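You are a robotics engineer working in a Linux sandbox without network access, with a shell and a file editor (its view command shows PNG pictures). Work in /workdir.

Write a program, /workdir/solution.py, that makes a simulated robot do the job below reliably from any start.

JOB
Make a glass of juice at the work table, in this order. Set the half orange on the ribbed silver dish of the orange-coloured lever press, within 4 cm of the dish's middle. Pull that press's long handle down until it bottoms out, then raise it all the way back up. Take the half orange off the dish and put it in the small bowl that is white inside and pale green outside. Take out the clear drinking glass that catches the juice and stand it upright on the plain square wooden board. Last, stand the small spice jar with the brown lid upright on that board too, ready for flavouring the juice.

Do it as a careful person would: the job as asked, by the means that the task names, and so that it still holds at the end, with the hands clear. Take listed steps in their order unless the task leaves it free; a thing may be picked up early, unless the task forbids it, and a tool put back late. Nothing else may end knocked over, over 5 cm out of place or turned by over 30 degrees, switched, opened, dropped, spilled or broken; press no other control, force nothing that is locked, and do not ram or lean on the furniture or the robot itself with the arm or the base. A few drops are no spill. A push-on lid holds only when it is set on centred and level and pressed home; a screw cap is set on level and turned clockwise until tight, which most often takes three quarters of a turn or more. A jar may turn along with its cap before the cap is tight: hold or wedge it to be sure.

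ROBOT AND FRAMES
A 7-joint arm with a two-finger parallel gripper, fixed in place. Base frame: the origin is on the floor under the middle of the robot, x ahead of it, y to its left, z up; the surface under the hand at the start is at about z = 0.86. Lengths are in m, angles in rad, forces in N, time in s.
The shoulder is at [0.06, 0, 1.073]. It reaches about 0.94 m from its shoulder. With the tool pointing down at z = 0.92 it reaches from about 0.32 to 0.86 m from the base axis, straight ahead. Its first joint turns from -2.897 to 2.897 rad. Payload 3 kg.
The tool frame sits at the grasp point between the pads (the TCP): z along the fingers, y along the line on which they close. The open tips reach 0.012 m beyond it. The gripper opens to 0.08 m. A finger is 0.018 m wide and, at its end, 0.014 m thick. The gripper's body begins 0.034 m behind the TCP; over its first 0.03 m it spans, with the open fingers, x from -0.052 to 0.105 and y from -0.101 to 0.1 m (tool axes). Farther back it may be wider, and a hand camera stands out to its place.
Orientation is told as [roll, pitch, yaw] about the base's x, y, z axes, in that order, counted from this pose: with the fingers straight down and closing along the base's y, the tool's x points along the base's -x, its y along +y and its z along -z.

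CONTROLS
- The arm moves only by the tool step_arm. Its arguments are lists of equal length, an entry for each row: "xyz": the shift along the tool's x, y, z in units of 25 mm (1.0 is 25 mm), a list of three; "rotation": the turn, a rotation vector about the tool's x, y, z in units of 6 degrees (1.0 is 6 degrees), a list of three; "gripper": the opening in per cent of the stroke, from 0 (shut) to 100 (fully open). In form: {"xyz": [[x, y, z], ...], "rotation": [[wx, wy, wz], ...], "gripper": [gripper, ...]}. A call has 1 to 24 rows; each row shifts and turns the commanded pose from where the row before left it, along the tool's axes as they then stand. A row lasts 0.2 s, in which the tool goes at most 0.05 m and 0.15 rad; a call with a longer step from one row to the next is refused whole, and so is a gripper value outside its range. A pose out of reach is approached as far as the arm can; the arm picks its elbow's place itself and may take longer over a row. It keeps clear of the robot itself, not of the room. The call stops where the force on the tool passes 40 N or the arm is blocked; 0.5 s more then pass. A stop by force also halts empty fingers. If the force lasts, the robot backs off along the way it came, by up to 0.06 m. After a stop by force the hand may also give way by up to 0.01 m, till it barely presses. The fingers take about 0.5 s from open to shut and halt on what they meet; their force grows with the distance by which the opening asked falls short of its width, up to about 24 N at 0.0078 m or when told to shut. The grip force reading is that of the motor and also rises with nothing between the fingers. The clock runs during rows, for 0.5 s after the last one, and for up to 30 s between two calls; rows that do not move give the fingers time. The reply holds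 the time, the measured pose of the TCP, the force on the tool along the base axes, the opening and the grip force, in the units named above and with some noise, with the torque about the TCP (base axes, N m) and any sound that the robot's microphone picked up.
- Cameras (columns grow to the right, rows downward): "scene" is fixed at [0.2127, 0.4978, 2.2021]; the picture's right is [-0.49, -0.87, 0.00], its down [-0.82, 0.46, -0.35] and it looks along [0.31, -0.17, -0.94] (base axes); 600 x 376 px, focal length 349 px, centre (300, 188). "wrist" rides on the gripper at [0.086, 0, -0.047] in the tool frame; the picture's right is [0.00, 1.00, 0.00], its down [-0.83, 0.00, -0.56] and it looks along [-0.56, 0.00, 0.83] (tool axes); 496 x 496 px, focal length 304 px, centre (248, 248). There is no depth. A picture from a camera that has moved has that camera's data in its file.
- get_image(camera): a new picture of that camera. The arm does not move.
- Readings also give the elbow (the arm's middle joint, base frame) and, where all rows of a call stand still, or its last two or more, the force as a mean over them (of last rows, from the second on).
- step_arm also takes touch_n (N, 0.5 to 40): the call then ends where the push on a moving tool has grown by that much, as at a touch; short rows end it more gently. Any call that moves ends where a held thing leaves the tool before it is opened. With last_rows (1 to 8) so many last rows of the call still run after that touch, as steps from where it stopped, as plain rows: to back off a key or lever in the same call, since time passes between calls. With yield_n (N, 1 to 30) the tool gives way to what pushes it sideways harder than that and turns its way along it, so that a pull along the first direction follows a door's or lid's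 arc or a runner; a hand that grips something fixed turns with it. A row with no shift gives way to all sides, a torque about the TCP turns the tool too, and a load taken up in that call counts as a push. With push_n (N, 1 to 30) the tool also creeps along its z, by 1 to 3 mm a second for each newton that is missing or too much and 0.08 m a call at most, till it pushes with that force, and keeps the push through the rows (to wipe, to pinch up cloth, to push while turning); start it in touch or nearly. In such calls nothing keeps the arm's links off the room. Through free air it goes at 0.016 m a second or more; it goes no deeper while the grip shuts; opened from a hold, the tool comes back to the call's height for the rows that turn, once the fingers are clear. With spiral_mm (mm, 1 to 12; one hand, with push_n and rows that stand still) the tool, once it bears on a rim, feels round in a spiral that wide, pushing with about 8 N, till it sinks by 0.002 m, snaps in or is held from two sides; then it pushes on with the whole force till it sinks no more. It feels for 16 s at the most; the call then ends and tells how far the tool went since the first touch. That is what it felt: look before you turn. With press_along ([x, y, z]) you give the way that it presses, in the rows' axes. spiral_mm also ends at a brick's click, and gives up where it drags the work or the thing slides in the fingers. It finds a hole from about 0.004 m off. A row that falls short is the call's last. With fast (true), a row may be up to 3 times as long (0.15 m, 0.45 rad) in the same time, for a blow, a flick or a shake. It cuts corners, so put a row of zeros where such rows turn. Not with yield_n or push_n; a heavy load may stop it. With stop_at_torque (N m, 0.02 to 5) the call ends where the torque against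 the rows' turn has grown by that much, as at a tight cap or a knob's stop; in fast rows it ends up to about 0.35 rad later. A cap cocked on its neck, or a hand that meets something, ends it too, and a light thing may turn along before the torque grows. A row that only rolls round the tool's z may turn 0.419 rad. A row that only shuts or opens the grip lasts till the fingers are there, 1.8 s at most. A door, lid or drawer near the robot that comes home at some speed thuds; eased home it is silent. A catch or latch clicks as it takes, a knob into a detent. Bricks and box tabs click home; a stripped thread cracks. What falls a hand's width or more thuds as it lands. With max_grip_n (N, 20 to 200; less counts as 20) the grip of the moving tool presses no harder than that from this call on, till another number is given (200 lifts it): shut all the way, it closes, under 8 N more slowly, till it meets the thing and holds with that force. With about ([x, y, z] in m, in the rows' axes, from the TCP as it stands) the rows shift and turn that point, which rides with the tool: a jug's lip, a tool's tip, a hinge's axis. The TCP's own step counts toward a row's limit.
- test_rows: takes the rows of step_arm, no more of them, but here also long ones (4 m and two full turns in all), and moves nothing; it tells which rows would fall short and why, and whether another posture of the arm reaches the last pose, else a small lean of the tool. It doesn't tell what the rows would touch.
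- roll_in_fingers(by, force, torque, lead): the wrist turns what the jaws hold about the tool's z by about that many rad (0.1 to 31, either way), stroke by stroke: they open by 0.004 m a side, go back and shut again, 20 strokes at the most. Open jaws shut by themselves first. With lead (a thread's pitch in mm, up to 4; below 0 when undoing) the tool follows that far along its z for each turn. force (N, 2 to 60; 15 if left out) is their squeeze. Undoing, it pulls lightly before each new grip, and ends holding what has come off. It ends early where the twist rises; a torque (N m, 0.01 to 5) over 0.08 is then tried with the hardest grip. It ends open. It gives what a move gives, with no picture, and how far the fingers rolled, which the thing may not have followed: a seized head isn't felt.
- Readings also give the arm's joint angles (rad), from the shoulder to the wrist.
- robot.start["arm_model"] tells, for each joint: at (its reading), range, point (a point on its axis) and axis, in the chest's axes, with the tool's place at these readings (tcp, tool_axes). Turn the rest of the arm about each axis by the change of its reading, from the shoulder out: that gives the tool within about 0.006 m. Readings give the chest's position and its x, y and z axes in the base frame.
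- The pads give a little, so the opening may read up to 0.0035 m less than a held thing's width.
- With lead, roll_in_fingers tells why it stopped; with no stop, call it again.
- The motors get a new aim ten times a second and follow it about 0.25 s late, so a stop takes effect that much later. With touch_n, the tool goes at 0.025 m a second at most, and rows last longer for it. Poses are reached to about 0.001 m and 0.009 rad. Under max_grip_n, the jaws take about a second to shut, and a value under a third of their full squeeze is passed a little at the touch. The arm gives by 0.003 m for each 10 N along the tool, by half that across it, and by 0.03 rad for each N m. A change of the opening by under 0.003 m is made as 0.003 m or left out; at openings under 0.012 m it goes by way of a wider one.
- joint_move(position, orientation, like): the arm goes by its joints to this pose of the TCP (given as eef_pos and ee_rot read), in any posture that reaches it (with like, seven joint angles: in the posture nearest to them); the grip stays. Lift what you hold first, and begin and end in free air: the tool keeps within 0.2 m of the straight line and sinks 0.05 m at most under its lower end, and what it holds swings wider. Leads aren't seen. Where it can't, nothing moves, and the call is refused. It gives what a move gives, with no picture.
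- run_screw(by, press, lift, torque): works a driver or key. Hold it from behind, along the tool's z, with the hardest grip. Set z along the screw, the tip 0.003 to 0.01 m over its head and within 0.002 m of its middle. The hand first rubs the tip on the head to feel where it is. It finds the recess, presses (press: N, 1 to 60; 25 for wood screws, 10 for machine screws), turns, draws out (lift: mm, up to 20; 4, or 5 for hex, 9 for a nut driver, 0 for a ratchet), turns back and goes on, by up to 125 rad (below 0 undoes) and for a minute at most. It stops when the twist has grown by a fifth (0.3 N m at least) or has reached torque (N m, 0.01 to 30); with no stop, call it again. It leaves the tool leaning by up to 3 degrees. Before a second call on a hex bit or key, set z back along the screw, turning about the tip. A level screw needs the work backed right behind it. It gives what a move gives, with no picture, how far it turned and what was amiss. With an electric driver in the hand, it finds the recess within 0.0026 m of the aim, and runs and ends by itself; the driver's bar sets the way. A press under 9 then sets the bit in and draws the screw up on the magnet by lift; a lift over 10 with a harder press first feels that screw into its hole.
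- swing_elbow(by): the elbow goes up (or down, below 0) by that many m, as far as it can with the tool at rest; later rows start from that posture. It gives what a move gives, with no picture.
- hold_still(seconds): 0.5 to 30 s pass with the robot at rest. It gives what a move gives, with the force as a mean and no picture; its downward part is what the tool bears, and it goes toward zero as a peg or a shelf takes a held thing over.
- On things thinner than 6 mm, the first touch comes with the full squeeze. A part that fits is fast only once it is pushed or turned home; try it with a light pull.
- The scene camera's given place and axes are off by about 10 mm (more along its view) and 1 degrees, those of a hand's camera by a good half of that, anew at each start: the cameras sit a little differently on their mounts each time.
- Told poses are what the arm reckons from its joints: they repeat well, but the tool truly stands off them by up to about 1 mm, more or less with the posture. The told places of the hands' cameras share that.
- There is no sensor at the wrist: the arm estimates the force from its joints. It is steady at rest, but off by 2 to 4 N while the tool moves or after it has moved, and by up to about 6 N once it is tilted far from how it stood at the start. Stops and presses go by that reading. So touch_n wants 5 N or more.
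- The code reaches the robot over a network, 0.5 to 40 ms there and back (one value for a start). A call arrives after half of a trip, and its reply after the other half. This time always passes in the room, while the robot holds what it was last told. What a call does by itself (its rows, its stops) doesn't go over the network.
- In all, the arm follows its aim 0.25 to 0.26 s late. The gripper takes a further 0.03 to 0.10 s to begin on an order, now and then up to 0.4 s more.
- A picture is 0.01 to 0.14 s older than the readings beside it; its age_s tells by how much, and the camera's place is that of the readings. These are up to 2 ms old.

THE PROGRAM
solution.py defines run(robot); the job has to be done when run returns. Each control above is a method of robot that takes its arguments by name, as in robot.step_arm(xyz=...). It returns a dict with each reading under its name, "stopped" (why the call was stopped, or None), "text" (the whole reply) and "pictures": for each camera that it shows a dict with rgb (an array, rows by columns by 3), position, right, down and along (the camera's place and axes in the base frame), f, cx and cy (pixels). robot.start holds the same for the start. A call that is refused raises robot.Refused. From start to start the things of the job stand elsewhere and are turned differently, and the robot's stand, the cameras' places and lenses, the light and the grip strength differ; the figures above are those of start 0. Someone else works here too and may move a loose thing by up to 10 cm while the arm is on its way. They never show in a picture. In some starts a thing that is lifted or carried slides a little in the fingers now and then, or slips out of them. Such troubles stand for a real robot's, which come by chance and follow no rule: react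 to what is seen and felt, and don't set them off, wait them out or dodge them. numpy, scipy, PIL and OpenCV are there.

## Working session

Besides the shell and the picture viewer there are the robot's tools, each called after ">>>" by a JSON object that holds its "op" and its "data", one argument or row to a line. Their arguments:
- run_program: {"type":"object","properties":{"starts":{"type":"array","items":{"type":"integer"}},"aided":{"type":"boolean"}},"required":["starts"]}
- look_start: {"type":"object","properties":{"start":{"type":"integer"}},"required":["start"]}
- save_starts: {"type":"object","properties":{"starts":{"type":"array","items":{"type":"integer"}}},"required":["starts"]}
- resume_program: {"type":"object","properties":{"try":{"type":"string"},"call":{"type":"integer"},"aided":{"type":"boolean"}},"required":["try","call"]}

Start 0 reads:
t: 0.0
eef_pos: [0.4486, 0.0444, 1.4182]
ee_rot: [0.0, 0.004, 0.0]
wrist_force: [0.0, 0.0, 0.0]
ft_torque: [0.0, 0.0, 0.0]
width: 0.0799
finger_force: 0.0
joint angles: [0.005, -0.309, 0.077, 1.477, 0.026, 1.977, 0.089]
elbow: [0.0421, 0.006, 1.3991]
chest position: [-0.0001, -0.0002, 1.0729]
chest axes: [[1.0, 0.0, 0.0], [0.0, 1.0, 0.0], [0.0, 0.0, 1.0]]
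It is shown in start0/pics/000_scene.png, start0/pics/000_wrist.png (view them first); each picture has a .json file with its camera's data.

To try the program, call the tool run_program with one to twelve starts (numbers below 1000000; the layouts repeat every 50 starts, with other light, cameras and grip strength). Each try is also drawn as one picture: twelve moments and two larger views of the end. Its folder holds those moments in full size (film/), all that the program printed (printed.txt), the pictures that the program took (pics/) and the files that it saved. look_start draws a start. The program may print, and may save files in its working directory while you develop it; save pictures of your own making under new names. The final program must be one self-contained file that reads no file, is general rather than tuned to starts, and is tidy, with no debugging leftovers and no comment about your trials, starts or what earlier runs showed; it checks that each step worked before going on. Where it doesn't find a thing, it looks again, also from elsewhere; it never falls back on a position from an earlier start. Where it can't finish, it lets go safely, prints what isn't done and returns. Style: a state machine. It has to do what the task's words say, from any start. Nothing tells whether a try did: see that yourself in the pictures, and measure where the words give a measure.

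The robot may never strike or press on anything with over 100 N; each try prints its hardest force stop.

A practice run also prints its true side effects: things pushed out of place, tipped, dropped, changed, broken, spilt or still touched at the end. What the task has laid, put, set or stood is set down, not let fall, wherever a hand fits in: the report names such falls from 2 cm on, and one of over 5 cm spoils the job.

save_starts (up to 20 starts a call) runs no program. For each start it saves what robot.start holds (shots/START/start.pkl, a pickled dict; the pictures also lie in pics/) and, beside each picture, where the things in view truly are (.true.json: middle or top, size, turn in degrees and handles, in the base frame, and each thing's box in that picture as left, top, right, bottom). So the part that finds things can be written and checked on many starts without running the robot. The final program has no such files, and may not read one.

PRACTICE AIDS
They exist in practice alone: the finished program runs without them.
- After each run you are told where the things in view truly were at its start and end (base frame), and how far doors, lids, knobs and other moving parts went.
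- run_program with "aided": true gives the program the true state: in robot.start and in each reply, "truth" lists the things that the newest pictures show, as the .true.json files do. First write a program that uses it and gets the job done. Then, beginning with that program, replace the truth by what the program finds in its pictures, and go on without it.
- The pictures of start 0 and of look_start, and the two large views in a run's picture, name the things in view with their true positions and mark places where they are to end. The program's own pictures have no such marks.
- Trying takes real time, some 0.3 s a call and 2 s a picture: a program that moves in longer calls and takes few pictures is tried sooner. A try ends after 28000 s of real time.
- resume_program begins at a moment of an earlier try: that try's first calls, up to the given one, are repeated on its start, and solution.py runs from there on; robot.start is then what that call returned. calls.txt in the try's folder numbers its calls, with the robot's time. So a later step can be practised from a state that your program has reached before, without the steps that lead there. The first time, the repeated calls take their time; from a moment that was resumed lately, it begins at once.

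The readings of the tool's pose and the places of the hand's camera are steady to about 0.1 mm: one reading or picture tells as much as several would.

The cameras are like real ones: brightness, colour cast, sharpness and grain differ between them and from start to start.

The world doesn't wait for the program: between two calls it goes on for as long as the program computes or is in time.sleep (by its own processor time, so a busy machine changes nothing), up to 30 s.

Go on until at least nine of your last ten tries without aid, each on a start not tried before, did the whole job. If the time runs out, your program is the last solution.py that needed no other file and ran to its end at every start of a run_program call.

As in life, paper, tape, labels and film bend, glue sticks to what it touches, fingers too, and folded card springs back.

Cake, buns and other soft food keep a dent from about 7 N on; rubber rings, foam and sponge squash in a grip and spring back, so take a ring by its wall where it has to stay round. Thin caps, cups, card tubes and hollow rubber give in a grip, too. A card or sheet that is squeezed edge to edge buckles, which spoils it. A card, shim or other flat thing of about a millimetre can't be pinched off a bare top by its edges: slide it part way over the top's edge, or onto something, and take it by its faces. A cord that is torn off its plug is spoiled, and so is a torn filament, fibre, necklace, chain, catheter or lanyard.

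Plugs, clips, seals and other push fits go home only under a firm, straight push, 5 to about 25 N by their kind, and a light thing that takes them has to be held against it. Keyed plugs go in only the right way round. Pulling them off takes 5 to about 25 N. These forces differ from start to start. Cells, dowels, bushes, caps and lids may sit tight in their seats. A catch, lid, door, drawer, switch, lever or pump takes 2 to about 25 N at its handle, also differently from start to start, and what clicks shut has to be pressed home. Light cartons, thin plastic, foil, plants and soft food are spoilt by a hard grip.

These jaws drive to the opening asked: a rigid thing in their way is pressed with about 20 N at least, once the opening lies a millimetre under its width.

```bash
cd /workdir; ls -laR . | head -50; cat start0/pics/*.json; nproc; free -g; python3 -V; pip list 2>/dev/null
```

```text
.:
total 16
drwxr-xr-x  4 agent agent 4096 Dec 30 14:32 .
drwxr-xr-x 22 root  root  4096 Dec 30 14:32 ..
drwxr-xr-x  2 agent agent 4096 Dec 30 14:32 pics
drwxr-xr-x  3 agent agent 4096 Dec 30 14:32 start0

./pics:
total 8
drwxr-xr-x 2 agent agent 4096 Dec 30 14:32 .
drwxr-xr-x 4 agent agent 4096 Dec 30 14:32 ..

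./start0:
total 12
drwxr-xr-x 3 agent agent 4096 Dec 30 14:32 .
drwxr-xr-x 4 agent agent 4096 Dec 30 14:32 ..
drwxr-xr-x 2 agent agent 4096 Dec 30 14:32 pics

./start0/pics:
total 800
drwxr-xr-x 2 agent agent   4096 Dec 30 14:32 .
drwxr-xr-x 3 agent agent   4096 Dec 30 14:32 ..
-rw-r--r-- 1 agent agent    198 Jan  1  1970 000_scene.json
-rw-r--r-- 1 agent agent 441409 Jan  1  1970 000_scene.png
-rw-r--r-- 1 agent agent    195 Jan  1  1970 000_wrist.json
-rw-r--r-- 1 agent agent 360292 Jan  1  1970 000_wrist.png
{"position": [0.2127, 0.4978, 2.2021], "right": [-0.4909, -0.8712, 0.0], "down": [-0.8154, 0.4595, -0.3521], "along": [0.3067, -0.1728, -0.936], "f": 349.1, "cx": 300.0, "cy": 188.0, "age_s": 0.104}{"position": [0.3634, 0.0433, 1.4645], "right": [0.0002, 1.0, 0.0003], "down": [0.8288, -0.0004, 0.5595], "along": [0.5595, 0.0002, -0.8288], "f": 303.5, "cx": 248.0, "cy": 248.0, "age_s": 0.044}2
               total        used        free      shared  buff/cache   available
Mem:               3           0           3           0           0           3
Swap:              0           0           0
Python 3.13.15
```

View /workdir/start0/pics/000_scene.png

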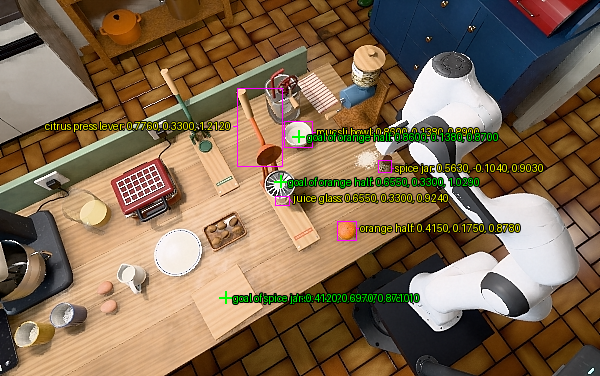

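View /workdir/start0/pics/000_wrist.png

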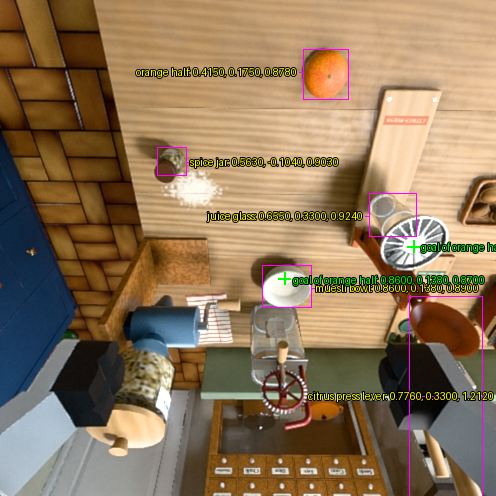

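>>> {"op": "save_starts", "data": {
  "starts": [0,1,2,3,4,5,6,7,8,9,10,11,12,13,14,15,16,17,18,19]
}}

```text
shots/0: start.pkl, pics/000_scene.true.json, pics/000_wrist.true.json
shots/1: start.pkl, pics/000_scene.true.json, pics/000_wrist.true.json
shots/2: start.pkl, pics/000_scene.true.json, pics/000_wrist.true.json
shots/3: start.pkl, pics/000_scene.true.json, pics/000_wrist.true.json
shots/4: start.pkl, pics/000_scene.true.json, pics/000_wrist.true.json
shots/5: start.pkl, pics/000_scene.true.json, pics/000_wrist.true.json
shots/6: start.pkl, pics/000_scene.true.json, pics/000_wrist.true.json
shots/7: start.pkl, pics/000_scene.true.json, pics/000_wrist.true.json
shots/8: start.pkl, pics/000_scene.true.json, pics/000_wrist.true.json
shots/9: start.pkl, pics/000_scene.true.json, pics/000_wrist.true.json
shots/10: start.pkl, pics/000_scene.true.json, pics/000_wrist.true.json
shots/11: start.pkl, pics/000_scene.true.json, pics/000_wrist.true.json
shots/12: start.pkl, pics/000_scene.true.json, pics/000_wrist.true.json
shots/13: start.pkl, pics/000_scene.true.json, pics/000_wrist.true.json
shots/14: start.pkl, pics/000_scene.true.json, pics/000_wrist.true.json
shots/15: start.pkl, pics/000_scene.true.json, pics/000_wrist.true.json
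shots/16: start.pkl, pics/000_scene.true.json, pics/000_wrist.true.json
shots/17: start.pkl, pics/000_scene.true.json, pics/000_wrist.true.json
shots/18: start.pkl, pics/000_scene.true.json, pics/000_wrist.true.json
shots/19: start.pkl, pics/000_scene.true.json, pics/000_wrist.true.json
```

>>> {"op": "look_start", "data": {
  "start": 1
}}

```text
t: 0.0
eef_pos: [0.3748, 0.2213, 1.4187]
ee_rot: [0.0, 0.002, -0.003]
wrist_force: [0.0, 0.0, 0.0]
ft_torque: [0.0, 0.0, 0.0]
width: 0.0802
finger_force: 0.1
joint angles: [0.513, -0.328, 0.068, 1.494, 0.026, 1.977, 0.59]
elbow: [0.0359, -0.0069, 1.3991]
chest position: [-0.0, -0.0001, 1.0732]
chest axes: [[1.0, 0.0, 0.0], [0.0, 1.0, 0.0], [0.0, 0.0, 1.0]]
pictures: runs/002_start1/pics/000_scene.png, runs/002_start1/pics/000_wrist.png
```

```bash
cd /workdir; cat shots/0/pics/000_scene.true.json; echo; cat shots/0/pics/000_wrist.true.json; echo; python3 -c "
import pickle
d=pickle.load(open('shots/0/start.pkl','rb'))
for k,v in d.items():
    if k=='pictures':
        for c,p in v.items(): print(c,{a:(b if a!='rgb' else b.shape) for a,b in p.items()})
    else: print(k,v)
"; python3 -c "
import numpy, scipy, cv2, PIL; print(numpy.__version__, scipy.__version__, cv2.__version__, PIL.__version__)"; python3 -c "import torch" ; python3 -c "import sklearn"; python3 -c "import matplotlib"; which gcc g++ cc
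```

```text
{"time_s": 0.0, "things": [{"name": "orange half", "centre": [0.415, 0.175, 0.878], "size": [0.074, 0.074, 0.037], "yaw": -29.0, "tilt": 0, "foot_top_z": [0.86, 0.897], "box": [337, 221, 356, 240]}, {"name": "citrus press dish", "top": [0.655, 0.33, 1.029], "size": [0.07, 0.07], "yaw": -90.0}, {"name": "citrus press lever", "centre": [0.776, 0.33, 1.212], "handles": [[0.838, 0.33, 1.297]], "moves": "turns", "axis": [0.0, -1.0, 0.0], "pivot": [0.735, 0.33, 1.079], "now": -0.0, "shut_open": [0.0, 106.0], "box": [237, 88, 282, 166]}, {"name": "muesli bowl", "centre": [0.86, 0.138, 0.89], "size": [0.116, 0.116, 0.061], "yaw": -126.0, "tilt": 0, "foot_top_z": [0.86, 0.921], "box": [284, 121, 312, 147]}, {"name": "juice glass", "centre": [0.655, 0.33, 0.924], "size": [0.068, 0.065, 0.095], "yaw": 90.0, "tilt": 0, "foot_top_z": [0.876, 0.971], "box": [275, 196, 289, 205]}, {"name": "fruit board", "top": [0.412, 0.697, 0.871], "size": [0.18, 0.17], "yaw": -86.0}, {"name": "spice jar", "centre": [0.563, -0.104, 0.903], "size": [0.044, 0.044, 0.086], "yaw": -54.0, "tilt": 0, "foot_top_z": [0.86, 0.946], "box": [378, 160, 391, 172]}]}
{"time_s": 0.0, "things": [{"name": "orange half", "centre": [0.415, 0.175, 0.878], "size": [0.074, 0.074, 0.037], "yaw": -29.0, "tilt": 0, "foot_top_z": [0.86, 0.897], "box": [303, 49, 348, 99]}, {"name": "citrus press dish", "top": [0.655, 0.33, 1.029], "size": [0.07, 0.07], "yaw": -90.0}, {"name": "citrus press lever", "centre": [0.776, 0.33, 1.212], "handles": [[0.838, 0.33, 1.297]], "moves": "turns", "axis": [0.0, -1.0, 0.0], "pivot": [0.735, 0.33, 1.079], "now": -0.0, "shut_open": [0.0, 106.0], "box": [409, 296, 482, 496]}, {"name": "muesli bowl", "centre": [0.86, 0.138, 0.89], "size": [0.116, 0.116, 0.061], "yaw": -126.0, "tilt": 0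, "foot_top_z": [0.86, 0.921], "box": [262, 265, 311, 307]}, {"name": "juice glass", "centre": [0.655, 0.33, 0.924], "size": [0.068, 0.065, 0.095], "yaw": 90.0, "tilt": 0, "foot_top_z": [0.876, 0.971], "box": [369, 193, 416, 236]}, {"name": "fruit board", "top": [0.412, 0.697, 0.871], "size": [0.18, 0.17], "yaw": -86.0}, {"name": "spice jar", "centre": [0.563, -0.104, 0.903], "size": [0.044, 0.044, 0.086], "yaw": -54.0, "tilt": 0, "foot_top_z": [0.86, 0.946], "box": [157, 147, 186, 175]}]}
stopped None
text t: 0.0
eef_pos: [0.4486, 0.0444, 1.4182]
ee_rot: [0.0, 0.004, 0.0]
wrist_force: [0.0, 0.0, 0.0]
ft_torque: [0.0, 0.0, 0.0]
width: 0.0799
finger_force: 0.0
joint angles: [0.005, -0.309, 0.077, 1.477, 0.026, 1.977, 0.089]
elbow: [0.0421, 0.006, 1.3991]
chest position: [-0.0001, -0.0002, 1.0729]
chest axes: [[1.0, 0.0, 0.0], [0.0, 1.0, 0.0], [0.0, 0.0, 1.0]]
t 0.0
eef_pos [0.4486, 0.0444, 1.4182]
ee_rot [0.0, 0.004, 0.0]
wrist_force [0.0, 0.0, 0.0]
ft_torque [0.0, 0.0, 0.0]
width 0.0799
finger_force 0.0
joint angles [0.005, -0.309, 0.077, 1.477, 0.026, 1.977, 0.089]
elbow [0.0421, 0.006, 1.3991]
chest position [-0.0001, -0.0002, 1.0729]
chest axes [[1.0, 0.0, 0.0], [0.0, 1.0, 0.0], [0.0, 0.0, 1.0]]
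scene {'position': array([0.2127, 0.4978, 2.2021]), 'right': array([-0.4909, -0.8712,  0.    ]), 'down': array([-0.8154,  0.4595, -0.3521]), 'along': array([ 0.3067, -0.1728, -0.936 ]), 'f': 349.1, 'cx': 300.0, 'cy': 188.0, 'age_s': 0.104, 'rgb': (376, 600, 3)}
wrist {'position': array([0.3634, 0.0433, 1.4645]), 'right': array([2.e-04, 1.e+00, 3.e-04]), 'down': array([ 8.288e-01, -4.000e-04,  5.595e-01]), 'along': array([ 5.595e-01,  2.000e-04, -8.288e-01]), 'f': 303.5, 'cx': 248.0, 'cy': 248.0, 'age_s': 0.044, 'rgb': (496, 496, 3)}
arm_model {'at': [0.00559, -0.30892, 0.07662, 1.47602, 0.02548, 1.97676, 0.08884], 'range': [[-2.86234, 2.86234], [-1.72788, 1.72788], [-2.86234, 2.86234], [0.10472, 3.03687], [-2.86234, 2.86234], [-0.57596, 3.12414], [-3.64774, 2.07694]], 'point': [[0.06, 0.0, 0.0], [0.06, 0.0, 0.0], [-0.0361, -0.0005, 0.301], [0.0422, 0.0062, 0.326], [0.3617, 0.0367, 0.5525], [0.3617, 0.0367, 0.5525], [0.4491, 0.0444, 0.4452]], 'axis': [[0.0, 0.0, 1.0], [-0.0055, 1.0, 0.0], [-0.3041, -0.0017, 0.9526], [-0.0784, 0.9966, -0.0233], [0.9164, 0.0813, 0.392], [-0.0884, 0.9961, 0.0002], [-0.0031, -0.0001, -1.0]], 'slides': [False, False, False, False, False, False, False], 'tcp': [0.4488, 0.0444, 0.3452], 'tool_axes': [[-1.0, 0.0003, 0.0031], [0.0003, 1.0, -0.0001], [-0.0031, -0.0001, -1.0]]}
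2.3.5 1.16.1 4.12.0 12.3.0Traceback (most recent call last):
  File "<string>", line 1, in <module>
    import torch
ModuleNotFoundError: No module named 'torch'
Traceback (most recent call last):
  File "<string>", line 1, in <module>
    import sklearn
ModuleNotFoundError: No module named 'sklearn'
Traceback (most recent call last):
  File "<string>", line 1, in <module>
    import matplotlib
ModuleNotFoundError: No module named 'matplotlib'
which: no gcc in (/usr/local/sbin:/usr/local/bin:/usr/sbin:/usr/bin:/sbin:/bin)
which: no g++ in (/usr/local/sbin:/usr/local/bin:/usr/sbin:/usr/bin:/sbin:/bin)
which: no cc in (/usr/local/sbin:/usr/local/bin:/usr/sbin:/usr/bin:/sbin:/bin)
```

View /workdir/runs/002_start1/pics/000_scene.png

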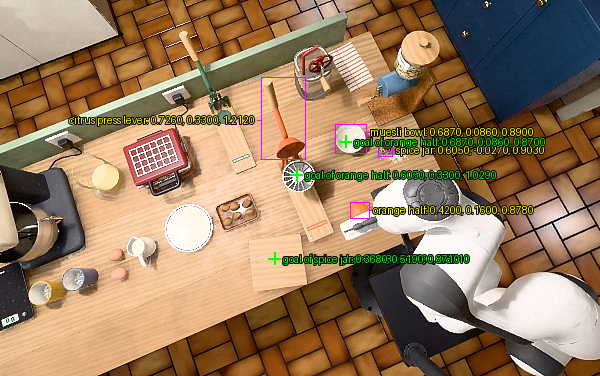

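View /workdir/runs/002_start1/pics/000_wrist.png

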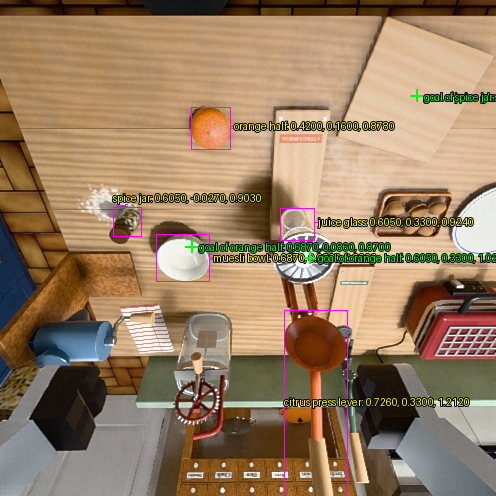

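>>> {"op": "save_starts", "data": {
  "starts": [20,21,22,23,24,25,26,27,28,29,30,31,32,33,34,35,36,37,38,39]
}}

```text
shots/20: start.pkl, pics/000_scene.true.json, pics/000_wrist.true.json
shots/21: start.pkl, pics/000_scene.true.json, pics/000_wrist.true.json
shots/22: start.pkl, pics/000_scene.true.json, pics/000_wrist.true.json
shots/23: start.pkl, pics/000_scene.true.json, pics/000_wrist.true.json
shots/24: start.pkl, pics/000_scene.true.json, pics/000_wrist.true.json
shots/25: start.pkl, pics/000_scene.true.json, pics/000_wrist.true.json
shots/26: start.pkl, pics/000_scene.true.json, pics/000_wrist.true.json
shots/27: start.pkl, pics/000_scene.true.json, pics/000_wrist.true.json
shots/28: start.pkl, pics/000_scene.true.json, pics/000_wrist.true.json
shots/29: start.pkl, pics/000_scene.true.json, pics/000_wrist.true.json
shots/30: start.pkl, pics/000_scene.true.json, pics/000_wrist.true.json
shots/31: start.pkl, pics/000_scene.true.json, pics/000_wrist.true.json
shots/32: start.pkl, pics/000_scene.true.json, pics/000_wrist.true.json
shots/33: start.pkl, pics/000_scene.true.json, pics/000_wrist.true.json
shots/34: start.pkl, pics/000_scene.true.json, pics/000_wrist.true.json
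shots/35: start.pkl, pics/000_scene.true.json, pics/000_wrist.true.json
shots/36: start.pkl, pics/000_scene.true.json, pics/000_wrist.true.json
shots/37: start.pkl, pics/000_scene.true.json, pics/000_wrist.true.json
shots/38: start.pkl, pics/000_scene.true.json, pics/000_wrist.true.json
shots/39: start.pkl, pics/000_scene.true.json, pics/000_wrist.true.json
```

>>> {"op": "save_starts", "data": {
  "starts": [40,41,42,43,44,45,46,47,48,49]
}}

```text
shots/40: start.pkl, pics/000_scene.true.json, pics/000_wrist.true.json
shots/41: start.pkl, pics/000_scene.true.json, pics/000_wrist.true.json
shots/42: start.pkl, pics/000_scene.true.json, pics/000_wrist.true.json
shots/43: start.pkl, pics/000_scene.true.json, pics/000_wrist.true.json
shots/44: start.pkl, pics/000_scene.true.json, pics/000_wrist.true.json
shots/45: start.pkl, pics/000_scene.true.json, pics/000_wrist.true.json
shots/46: start.pkl, pics/000_scene.true.json, pics/000_wrist.true.json
shots/47: start.pkl, pics/000_scene.true.json, pics/000_wrist.true.json
shots/48: start.pkl, pics/000_scene.true.json, pics/000_wrist.true.json
shots/49: start.pkl, pics/000_scene.true.json, pics/000_wrist.true.json
```

```bash
cd /workdir; mkdir -p dev; cat > dev/truth.py <<'E'
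import json,pickle,numpy as np
def truth(s):
    T={}
    for c in('wrist','scene'):
        for t in json.load(open(f'/workdir/shots/{s}/pics/000_{c}.true.json'))['things']: T[t['name']]=t
    return T
def start(s): return pickle.load(open(f'/workdir/shots/{s}/start.pkl','rb'))
if __name__=='__main__':
  for s in range(50):
    T=truth(s); d=start(s)
    g=lambda n,k:(T[n][k] if n in T else None)
    print(s,'eef',d['eef_pos'],'dish',g('citrus press dish','top'),g('citrus press dish','yaw'),'or',g('orange half','centre'),g('orange half','size'),'bowl',g('muesli bowl','centre'),'jar',g('spice jar','centre'),'brd',g('fruit board','top'),g('fruit board','yaw'),'gl',g('juice glass','centre'), g('juice glass','size'))
E
python3 dev/truth.py | tr -d ' ' 
```

```text
0eef[0.4486,0.0444,1.4182]dish[0.655,0.33,1.029]-90.0or[0.415,0.175,0.878][0.074,0.074,0.037]bowl[0.86,0.138,0.89]jar[0.563,-0.104,0.903]brd[0.412,0.697,0.871]-86.0gl[0.655,0.33,0.924][0.068,0.065,0.095]
1eef[0.3748,0.2213,1.4187]dish[0.605,0.33,1.029]-90.0or[0.42,0.16,0.878][0.074,0.074,0.037]bowl[0.687,0.086,0.89]jar[0.605,-0.027,0.903]brd[0.368,0.519,0.871]75.0gl[0.605,0.33,0.924][0.068,0.065,0.095]
2eef[0.12,0.3671,1.4188]dish[0.605,0.28,1.029]-90.0or[0.3,0.206,0.878][0.074,0.074,0.037]bowl[0.801,0.091,0.89]jar[0.597,0.138,0.903]brd[0.372,0.567,0.871]24.0gl[0.605,0.28,0.924][0.068,0.065,0.095]
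3eef[0.3708,0.1708,1.4193]dish[0.655,0.33,1.029]-90.0or[0.488,0.192,0.878][0.074,0.074,0.037]bowl[0.852,0.214,0.89]jar[0.427,-0.17,0.903]brd[0.43,0.632,0.871]-177.0gl[0.655,0.33,0.924][0.068,0.065,0.095]
4eef[0.376,0.1646,1.4189]dish[0.605,0.28,1.029]-90.0or[0.425,0.136,0.878][0.074,0.074,0.037]bowl[0.745,0.108,0.89]jar[0.452,0.035,0.903]brd[0.345,0.499,0.871]-53.0gl[0.605,0.28,0.924][0.068,0.065,0.095]
5eef[0.2104,0.2618,1.4832]dish[0.605,0.28,1.029]-90.0or[0.312,0.196,0.878][0.074,0.074,0.037]bowl[0.758,0.05,0.89]jar[0.542,-0.129,0.903]brd[0.354,0.601,0.871]178.0gl[0.605,0.28,0.924][0.068,0.065,0.095]
6eef[0.2957,0.313,1.4188]dish[0.655,0.28,1.029]-90.0or[0.48,0.136,0.878][0.074,0.074,0.037]bowl[0.766,0.116,0.89]jar[0.542,-0.134,0.903]brd[0.393,0.673,0.871]108.0gl[0.655,0.28,0.924][0.068,0.065,0.095]
7eef[0.3054,0.1405,1.4816]dish[0.605,0.28,1.029]-90.0or[0.321,0.231,0.878][0.074,0.074,0.037]bowl[0.58,0.002,0.89]jar[0.349,-0.153,0.903]brd[0.364,0.676,0.871]-119.0gl[0.605,0.28,0.924][0.068,0.065,0.095]
8eef[0.3891,-0.0273,1.4188]dish[0.605,0.28,1.029]-90.0or[0.295,0.185,0.878][0.074,0.074,0.037]bowl[0.552,0.073,0.89]jar[0.389,0.024,0.903]brd[0.376,0.555,0.871]-128.0gl[0.605,0.28,0.924][0.068,0.065,0.095]
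9eef[0.2329,0.295,1.4187]dish[0.605,0.33,1.029]-90.0or[0.293,0.305,0.878][0.074,0.074,0.037]bowl[0.631,0.163,0.89]jar[0.349,0.144,0.903]brd[0.382,0.694,0.871]178.0gl[0.605,0.33,0.924][0.068,0.065,0.095]
10eef[0.1856,0.3663,1.4189]dish[0.605,0.28,1.029]-90.0or[0.336,0.112,0.878][0.074,0.074,0.037]bowl[0.63,0.0,0.89]jar[0.53,-0.198,0.903]brd[0.376,0.538,0.871]2.0gl[0.605,0.28,0.924][0.068,0.065,0.095]
11eef[0.1645,0.3762,1.4179]dish[0.605,0.23,1.029]-90.0or[0.295,0.203,0.878][0.074,0.074,0.037]bowl[0.796,0.039,0.89]jar[0.438,-0.064,0.903]brd[0.386,0.645,0.871]75.0gl[0.605,0.23,0.924][0.068,0.065,0.095]
12eef[0.1192,0.3929,1.419]dish[0.655,0.28,1.029]-90.0or[0.347,0.31,0.878][0.074,0.074,0.037]bowl[0.676,-0.012,0.89]jar[0.492,-0.003,0.903]brd[0.402,0.514,0.871]-88.0gl[0.655,0.28,0.924][0.068,0.065,0.095]
13eef[0.3258,0.1912,1.4505]dish[0.605,0.28,1.029]-90.0or[0.359,0.099,0.878][0.074,0.074,0.037]bowl[0.795,0.055,0.89]jar[0.553,-0.074,0.903]brd[0.358,0.708,0.871]142.0gl[0.605,0.28,0.924][0.068,0.065,0.095]
14eef[0.3752,0.0485,1.4188]dish[0.655,0.33,1.029]-90.0or[0.462,0.163,0.878][0.074,0.074,0.037]bowl[0.606,0.163,0.89]jar[0.492,0.016,0.903]brd[0.43,0.776,0.871]-65.0gl[0.655,0.33,0.924][0.068,0.065,0.095]
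15eef[0.1362,0.387,1.419]dish[0.605,0.28,1.029]-90.0or[0.297,0.281,0.878][0.074,0.074,0.037]bowl[0.802,0.077,0.89]jar[0.591,-0.055,0.903]brd[0.39,0.486,0.871]80.0gl[0.605,0.28,0.924][0.068,0.065,0.095]
16eef[0.226,0.3427,1.4184]dish[0.605,0.28,1.029]-90.0or[0.294,0.248,0.878][0.074,0.074,0.037]bowl[0.694,0.116,0.89]jar[0.472,-0.007,0.903]brd[0.383,0.591,0.871]-6.0gl[0.605,0.28,0.924][0.068,0.065,0.095]
17eef[0.1101,0.3177,1.4925]dish[0.605,0.23,1.029]-90.0or[0.462,0.048,0.878][0.074,0.074,0.037]bowl[0.793,-0.043,0.89]jar[0.486,-0.097,0.903]brd[0.362,0.564,0.871]170.0gl[0.605,0.23,0.924][0.068,0.065,0.095]
18eef[0.4483,0.176,1.4186]dish[0.605,0.28,1.029]-90.0or[0.337,0.176,0.878][0.074,0.074,0.037]bowl[0.646,0.009,0.89]jar[0.274,0.018,0.903]brd[0.371,0.513,0.871]53.0gl[0.605,0.28,0.924][0.068,0.065,0.095]
19eef[0.3855,-0.0474,1.4188]dish[0.605,0.23,1.029]-90.0or[0.31,0.21,0.878][0.074,0.074,0.037]bowl[0.579,-0.212,0.89]jar[0.356,-0.017,0.903]brd[0.327,0.475,0.871]174.0gl[0.605,0.23,0.924][0.068,0.065,0.095]
20eef[0.3293,-0.0653,1.4928]dish[0.605,0.18,1.029]-90.0or[0.317,0.091,0.878][0.074,0.074,0.037]bowl[0.791,0.091,0.89]jar[0.298,-0.106,0.903]brd[0.336,0.634,0.871]3.0gl[0.605,0.18,0.924][0.068,0.065,0.095]
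21eef[0.3944,0.1141,1.4189]dish[0.605,0.28,1.029]-90.0or[0.471,0.153,0.878][0.074,0.074,0.037]bowl[0.814,0.118,0.89]jar[0.513,-0.052,0.903]brd[0.366,0.641,0.871]-171.0gl[0.605,0.28,0.924][0.068,0.065,0.095]
22eef[0.3338,0.0385,1.4993]dish[0.605,0.28,1.029]-90.0or[0.321,0.249,0.878][0.074,0.074,0.037]bowl[0.612,-0.092,0.89]jar[0.563,0.063,0.903]brd[0.374,0.585,0.871]-169.0gl[0.605,0.28,0.924][0.068,0.065,0.095]
23eef[0.0963,0.3217,1.4666]dish[0.605,0.33,1.029]-90.0or[0.311,0.14,0.878][0.074,0.074,0.037]bowl[0.681,0.11,0.89]jar[0.38,-0.122,0.903]brd[0.366,0.753,0.871]27.0gl[0.605,0.33,0.924][0.068,0.065,0.095]
24eef[0.2491,0.3257,1.448]dish[0.605,0.28,1.029]-90.0or[0.39,0.141,0.878][0.074,0.074,0.037]bowl[0.814,0.03,0.89]jar[0.378,-0.011,0.903]brd[0.362,0.489,0.871]26.0gl[0.605,0.28,0.924][0.068,0.065,0.095]
25eef[0.3159,0.2837,1.4421]dish[0.605,0.28,1.029]-90.0or[0.384,0.111,0.878][0.074,0.074,0.037]bowl[0.558,0.0,0.89]jar[0.324,-0.127,0.903]brd[0.374,0.64,0.871]-124.0gl[0.605,0.28,0.924][0.068,0.065,0.095]
26eef[0.2988,0.2817,1.4186]dish[0.605,0.33,1.029]-90.0or[0.475,0.159,0.878][0.074,0.074,0.037]bowl[0.675,0.092,0.89]jar[0.463,0.04,0.903]brd[0.365,0.67,0.871]-2.0gl[0.605,0.33,0.924][0.068,0.065,0.095]
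27eef[0.307,0.1364,1.4701]dish[0.655,0.28,1.029]-90.0or[0.429,0.12,0.878][0.074,0.074,0.037]bowl[0.74,0.089,0.89]jar[0.419,-0.013,0.903]brd[0.44,0.644,0.871]-104.0gl[0.655,0.28,0.924][0.068,0.065,0.095]
28eef[0.3277,0.0741,1.4916]dish[0.661,-0.265,1.029]-135.0or[0.346,-0.183,0.878][0.074,0.074,0.037]bowl[0.602,-0.409,0.89]jar[0.131,-0.357,0.903]brd[0.697,0.126,0.871]-87.0gl[0.661,-0.265,0.924][0.068,0.065,0.095]
29eef[0.3166,0.112,1.4695]dish[0.655,0.23,1.029]-90.0or[0.357,0.234,0.878][0.074,0.074,0.037]bowl[0.835,0.063,0.89]jar[0.578,-0.148,0.903]brd[0.459,0.693,0.871]2.0gl[0.655,0.23,0.924][0.068,0.065,0.095]
30eef[0.3457,-0.1839,1.4547]dish[0.626,-0.301,1.029]-135.0or[0.353,-0.289,0.878][0.074,0.074,0.037]bowl[0.515,-0.645,0.89]jar[0.297,-0.482,0.903]brd[0.676,0.074,0.871]-10.0gl[0.626,-0.301,0.924][0.068,0.065,0.095]
31eef[0.3327,0.2401,1.419]dish[0.605,0.28,1.029]-90.0or[0.315,0.095,0.878][0.074,0.074,0.037]bowl[0.656,0.086,0.89]jar[0.523,-0.083,0.903]brd[0.405,0.469,0.871]-84.0gl[0.605,0.28,0.924][0.068,0.065,0.095]
32eef[0.3097,-0.1296,1.4987]dish[0.59,-0.265,1.029]-135.0or[0.363,-0.291,0.878][0.074,0.074,0.037]bowl[0.496,-0.376,0.89]jar[0.251,-0.168,0.903]brd[0.583,0.105,0.871]126.0gl[0.59,-0.265,0.924][0.068,0.065,0.095]
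33eef[0.2844,0.347,1.419]dish[0.605,0.28,1.029]-90.0or[0.289,0.221,0.878][0.074,0.074,0.037]bowl[0.709,-0.007,0.89]jar[0.585,-0.061,0.903]brd[0.373,0.57,0.871]52.0gl[0.605,0.28,0.924][0.068,0.065,0.095]
34eef[0.3357,-0.0072,1.4921]dish[0.605,0.33,1.029]-90.0or[0.437,0.151,0.878][0.074,0.074,0.037]bowl[0.66,0.131,0.89]jar[0.341,0.261,0.903]brd[0.345,0.704,0.871]86.0gl[0.605,0.33,0.924][0.068,0.065,0.095]
35eef[0.4695,-0.0948,1.4185]dish[0.605,0.28,1.029]-90.0or[0.306,0.248,0.878][0.074,0.074,0.037]bowl[0.638,-0.064,0.89]jar[0.408,-0.165,0.903]brd[0.422,0.466,0.871]86.0gl[0.605,0.28,0.924][0.068,0.065,0.095]
36eef[0.3243,0.0873,1.4754]dish[0.655,0.28,1.029]-90.0or[0.457,0.123,0.878][0.074,0.074,0.037]bowl[0.858,0.146,0.89]jar[0.458,-0.225,0.903]brd[0.438,0.546,0.871]80.0gl[0.655,0.28,0.924][0.068,0.065,0.095]
37eef[0.2673,0.2033,1.4686]dish[0.605,0.33,1.029]-90.0or[0.302,0.357,0.878][0.074,0.074,0.037]bowl[0.687,0.06,0.89]jar[0.452,0.011,0.903]brd[0.393,0.664,0.871]103.0gl[0.605,0.33,0.924][0.068,0.065,0.095]
38eef[0.3604,0.1979,1.4457]dish[0.605,0.28,1.029]-90.0or[0.304,0.262,0.878][0.074,0.074,0.037]bowl[0.673,0.125,0.89]jar[0.339,-0.147,0.903]brd[0.365,0.641,0.871]-36.0gl[0.605,0.28,0.924][0.068,0.065,0.095]
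39eef[0.1063,0.3184,1.4591]dish[0.605,0.28,1.029]-90.0or[0.418,0.147,0.878][0.074,0.074,0.037]bowl[0.555,0.079,0.89]jar[0.617,-0.074,0.903]brd[0.429,0.511,0.871]95.0gl[0.605,0.28,0.924][0.068,0.065,0.095]
40eef[0.3832,0.1666,1.4188]dish[0.605,0.28,1.029]-90.0or[0.492,0.115,0.878][0.074,0.074,0.037]bowl[0.56,-0.022,0.89]jar[0.294,-0.084,0.903]brd[0.386,0.456,0.871]-95.0gl[0.605,0.28,0.924][0.068,0.065,0.095]
41eef[0.3335,0.2391,1.419]dish[0.655,0.28,1.029]-90.0or[0.537,0.162,0.878][0.074,0.074,0.037]bowl[0.832,0.022,0.89]jar[0.378,0.061,0.903]brd[0.408,0.518,0.871]-71.0gl[0.655,0.28,0.924][0.068,0.065,0.095]
42eef[0.3752,0.2636,1.4191]dish[0.605,0.28,1.029]-90.0or[0.495,0.105,0.878][0.074,0.074,0.037]bowl[0.526,-0.12,0.89]jar[0.296,0.034,0.903]brd[0.379,0.585,0.871]-22.0gl[0.605,0.28,0.924][0.068,0.065,0.095]
43eef[0.2712,0.3084,1.4185]dish[0.605,0.28,1.029]-90.0or[0.49,0.13,0.878][0.074,0.074,0.037]bowl[0.757,0.007,0.89]jar[0.457,-0.002,0.903]brd[0.356,0.586,0.871]-164.0gl[0.605,0.28,0.924][0.068,0.065,0.095]
44eef[0.374,-0.0004,1.4187]dish[0.655,0.03,1.029]-90.0or[0.534,-0.094,0.878][0.074,0.074,0.037]bowl[0.589,-0.264,0.89]jar[0.321,-0.371,0.903]brd[0.453,0.435,0.871]-84.0gl[0.655,0.03,0.924][0.068,0.065,0.095]
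45eef[0.39,0.1336,1.4459]dish[0.605,0.28,1.029]-90.0or[0.321,0.213,0.878][0.074,0.074,0.037]bowl[0.676,0.124,0.89]jar[0.448,-0.164,0.903]brd[0.383,0.655,0.871]-95.0gl[0.605,0.28,0.924][0.068,0.065,0.095]
46eef[0.332,-0.0512,1.499]dish[0.605,0.33,1.029]-90.0or[0.491,0.165,0.878][0.074,0.074,0.037]bowl[0.642,0.139,0.89]jar[0.39,0.234,0.903]brd[0.372,0.55,0.871]-95.0gl[0.605,0.33,0.924][0.068,0.065,0.095]
47eef[0.3357,0.2358,1.4192]dish[0.605,0.28,1.029]-90.0or[0.394,0.142,0.878][0.074,0.074,0.037]bowl[0.621,-0.117,0.89]jar[0.461,0.03,0.903]brd[0.397,0.617,0.871]-94.0gl[0.605,0.28,0.924][0.068,0.065,0.095]
48eef[0.4104,0.0075,1.4559]dish[0.605,0.23,1.029]-90.0or[0.29,0.172,0.878][0.074,0.074,0.037]bowl[0.637,-0.152,0.89]jar[0.378,-0.132,0.903]brd[0.356,0.573,0.871]-151.0gl[0.605,0.23,0.924][0.068,0.065,0.095]
49eef[0.4091,0.1077,1.4183]dish[0.605,0.08,1.029]-90.0or[0.323,-0.07,0.878][0.074,0.074,0.037]bowl[0.614,-0.358,0.89]jar[0.29,-0.4,0.903]brd[0.366,0.533,0.871]-167.0gl[0.605,0.08,0.924][0.068,0.065,0.095]
```

```bash
cd /workdir; cat > dev/mont.py <<'E'
import sys,cv2,numpy as np
sys.path.insert(0,'/workdir/dev')
from truth import *
def mont(ims,nc):
    h,w=ims[0].shape[:2]
    while len(ims)%nc: ims.append(np.zeros_like(ims[0]))
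    return np.vstack([np.hstack(ims[i:i+nc]) for i in range(0,len(ims),nc)])
if __name__=='__main__':
    cam=sys.argv[1]; ss=[int(x) for x in sys.argv[2].split(',')]
    ims=[]
    for s in ss:
        im=start(s)['pictures'][cam]['rgb'][:,:,::-1].copy()
        cv2.putText(im,str(s),(5,20),0,0.7,(0,255,255),2)
        ims.append(im)
    cv2.imwrite('/workdir/pics/m.png',mont(ims,3))
E
python3 dev/mont.py scene 2,5,7,20,28,30,32,44,49; cp pics/m.png pics/m1.png;  python3 dev/mont.py wrist 2,5,7,20,28,30,32,44,49
```

```text
(no output)
```

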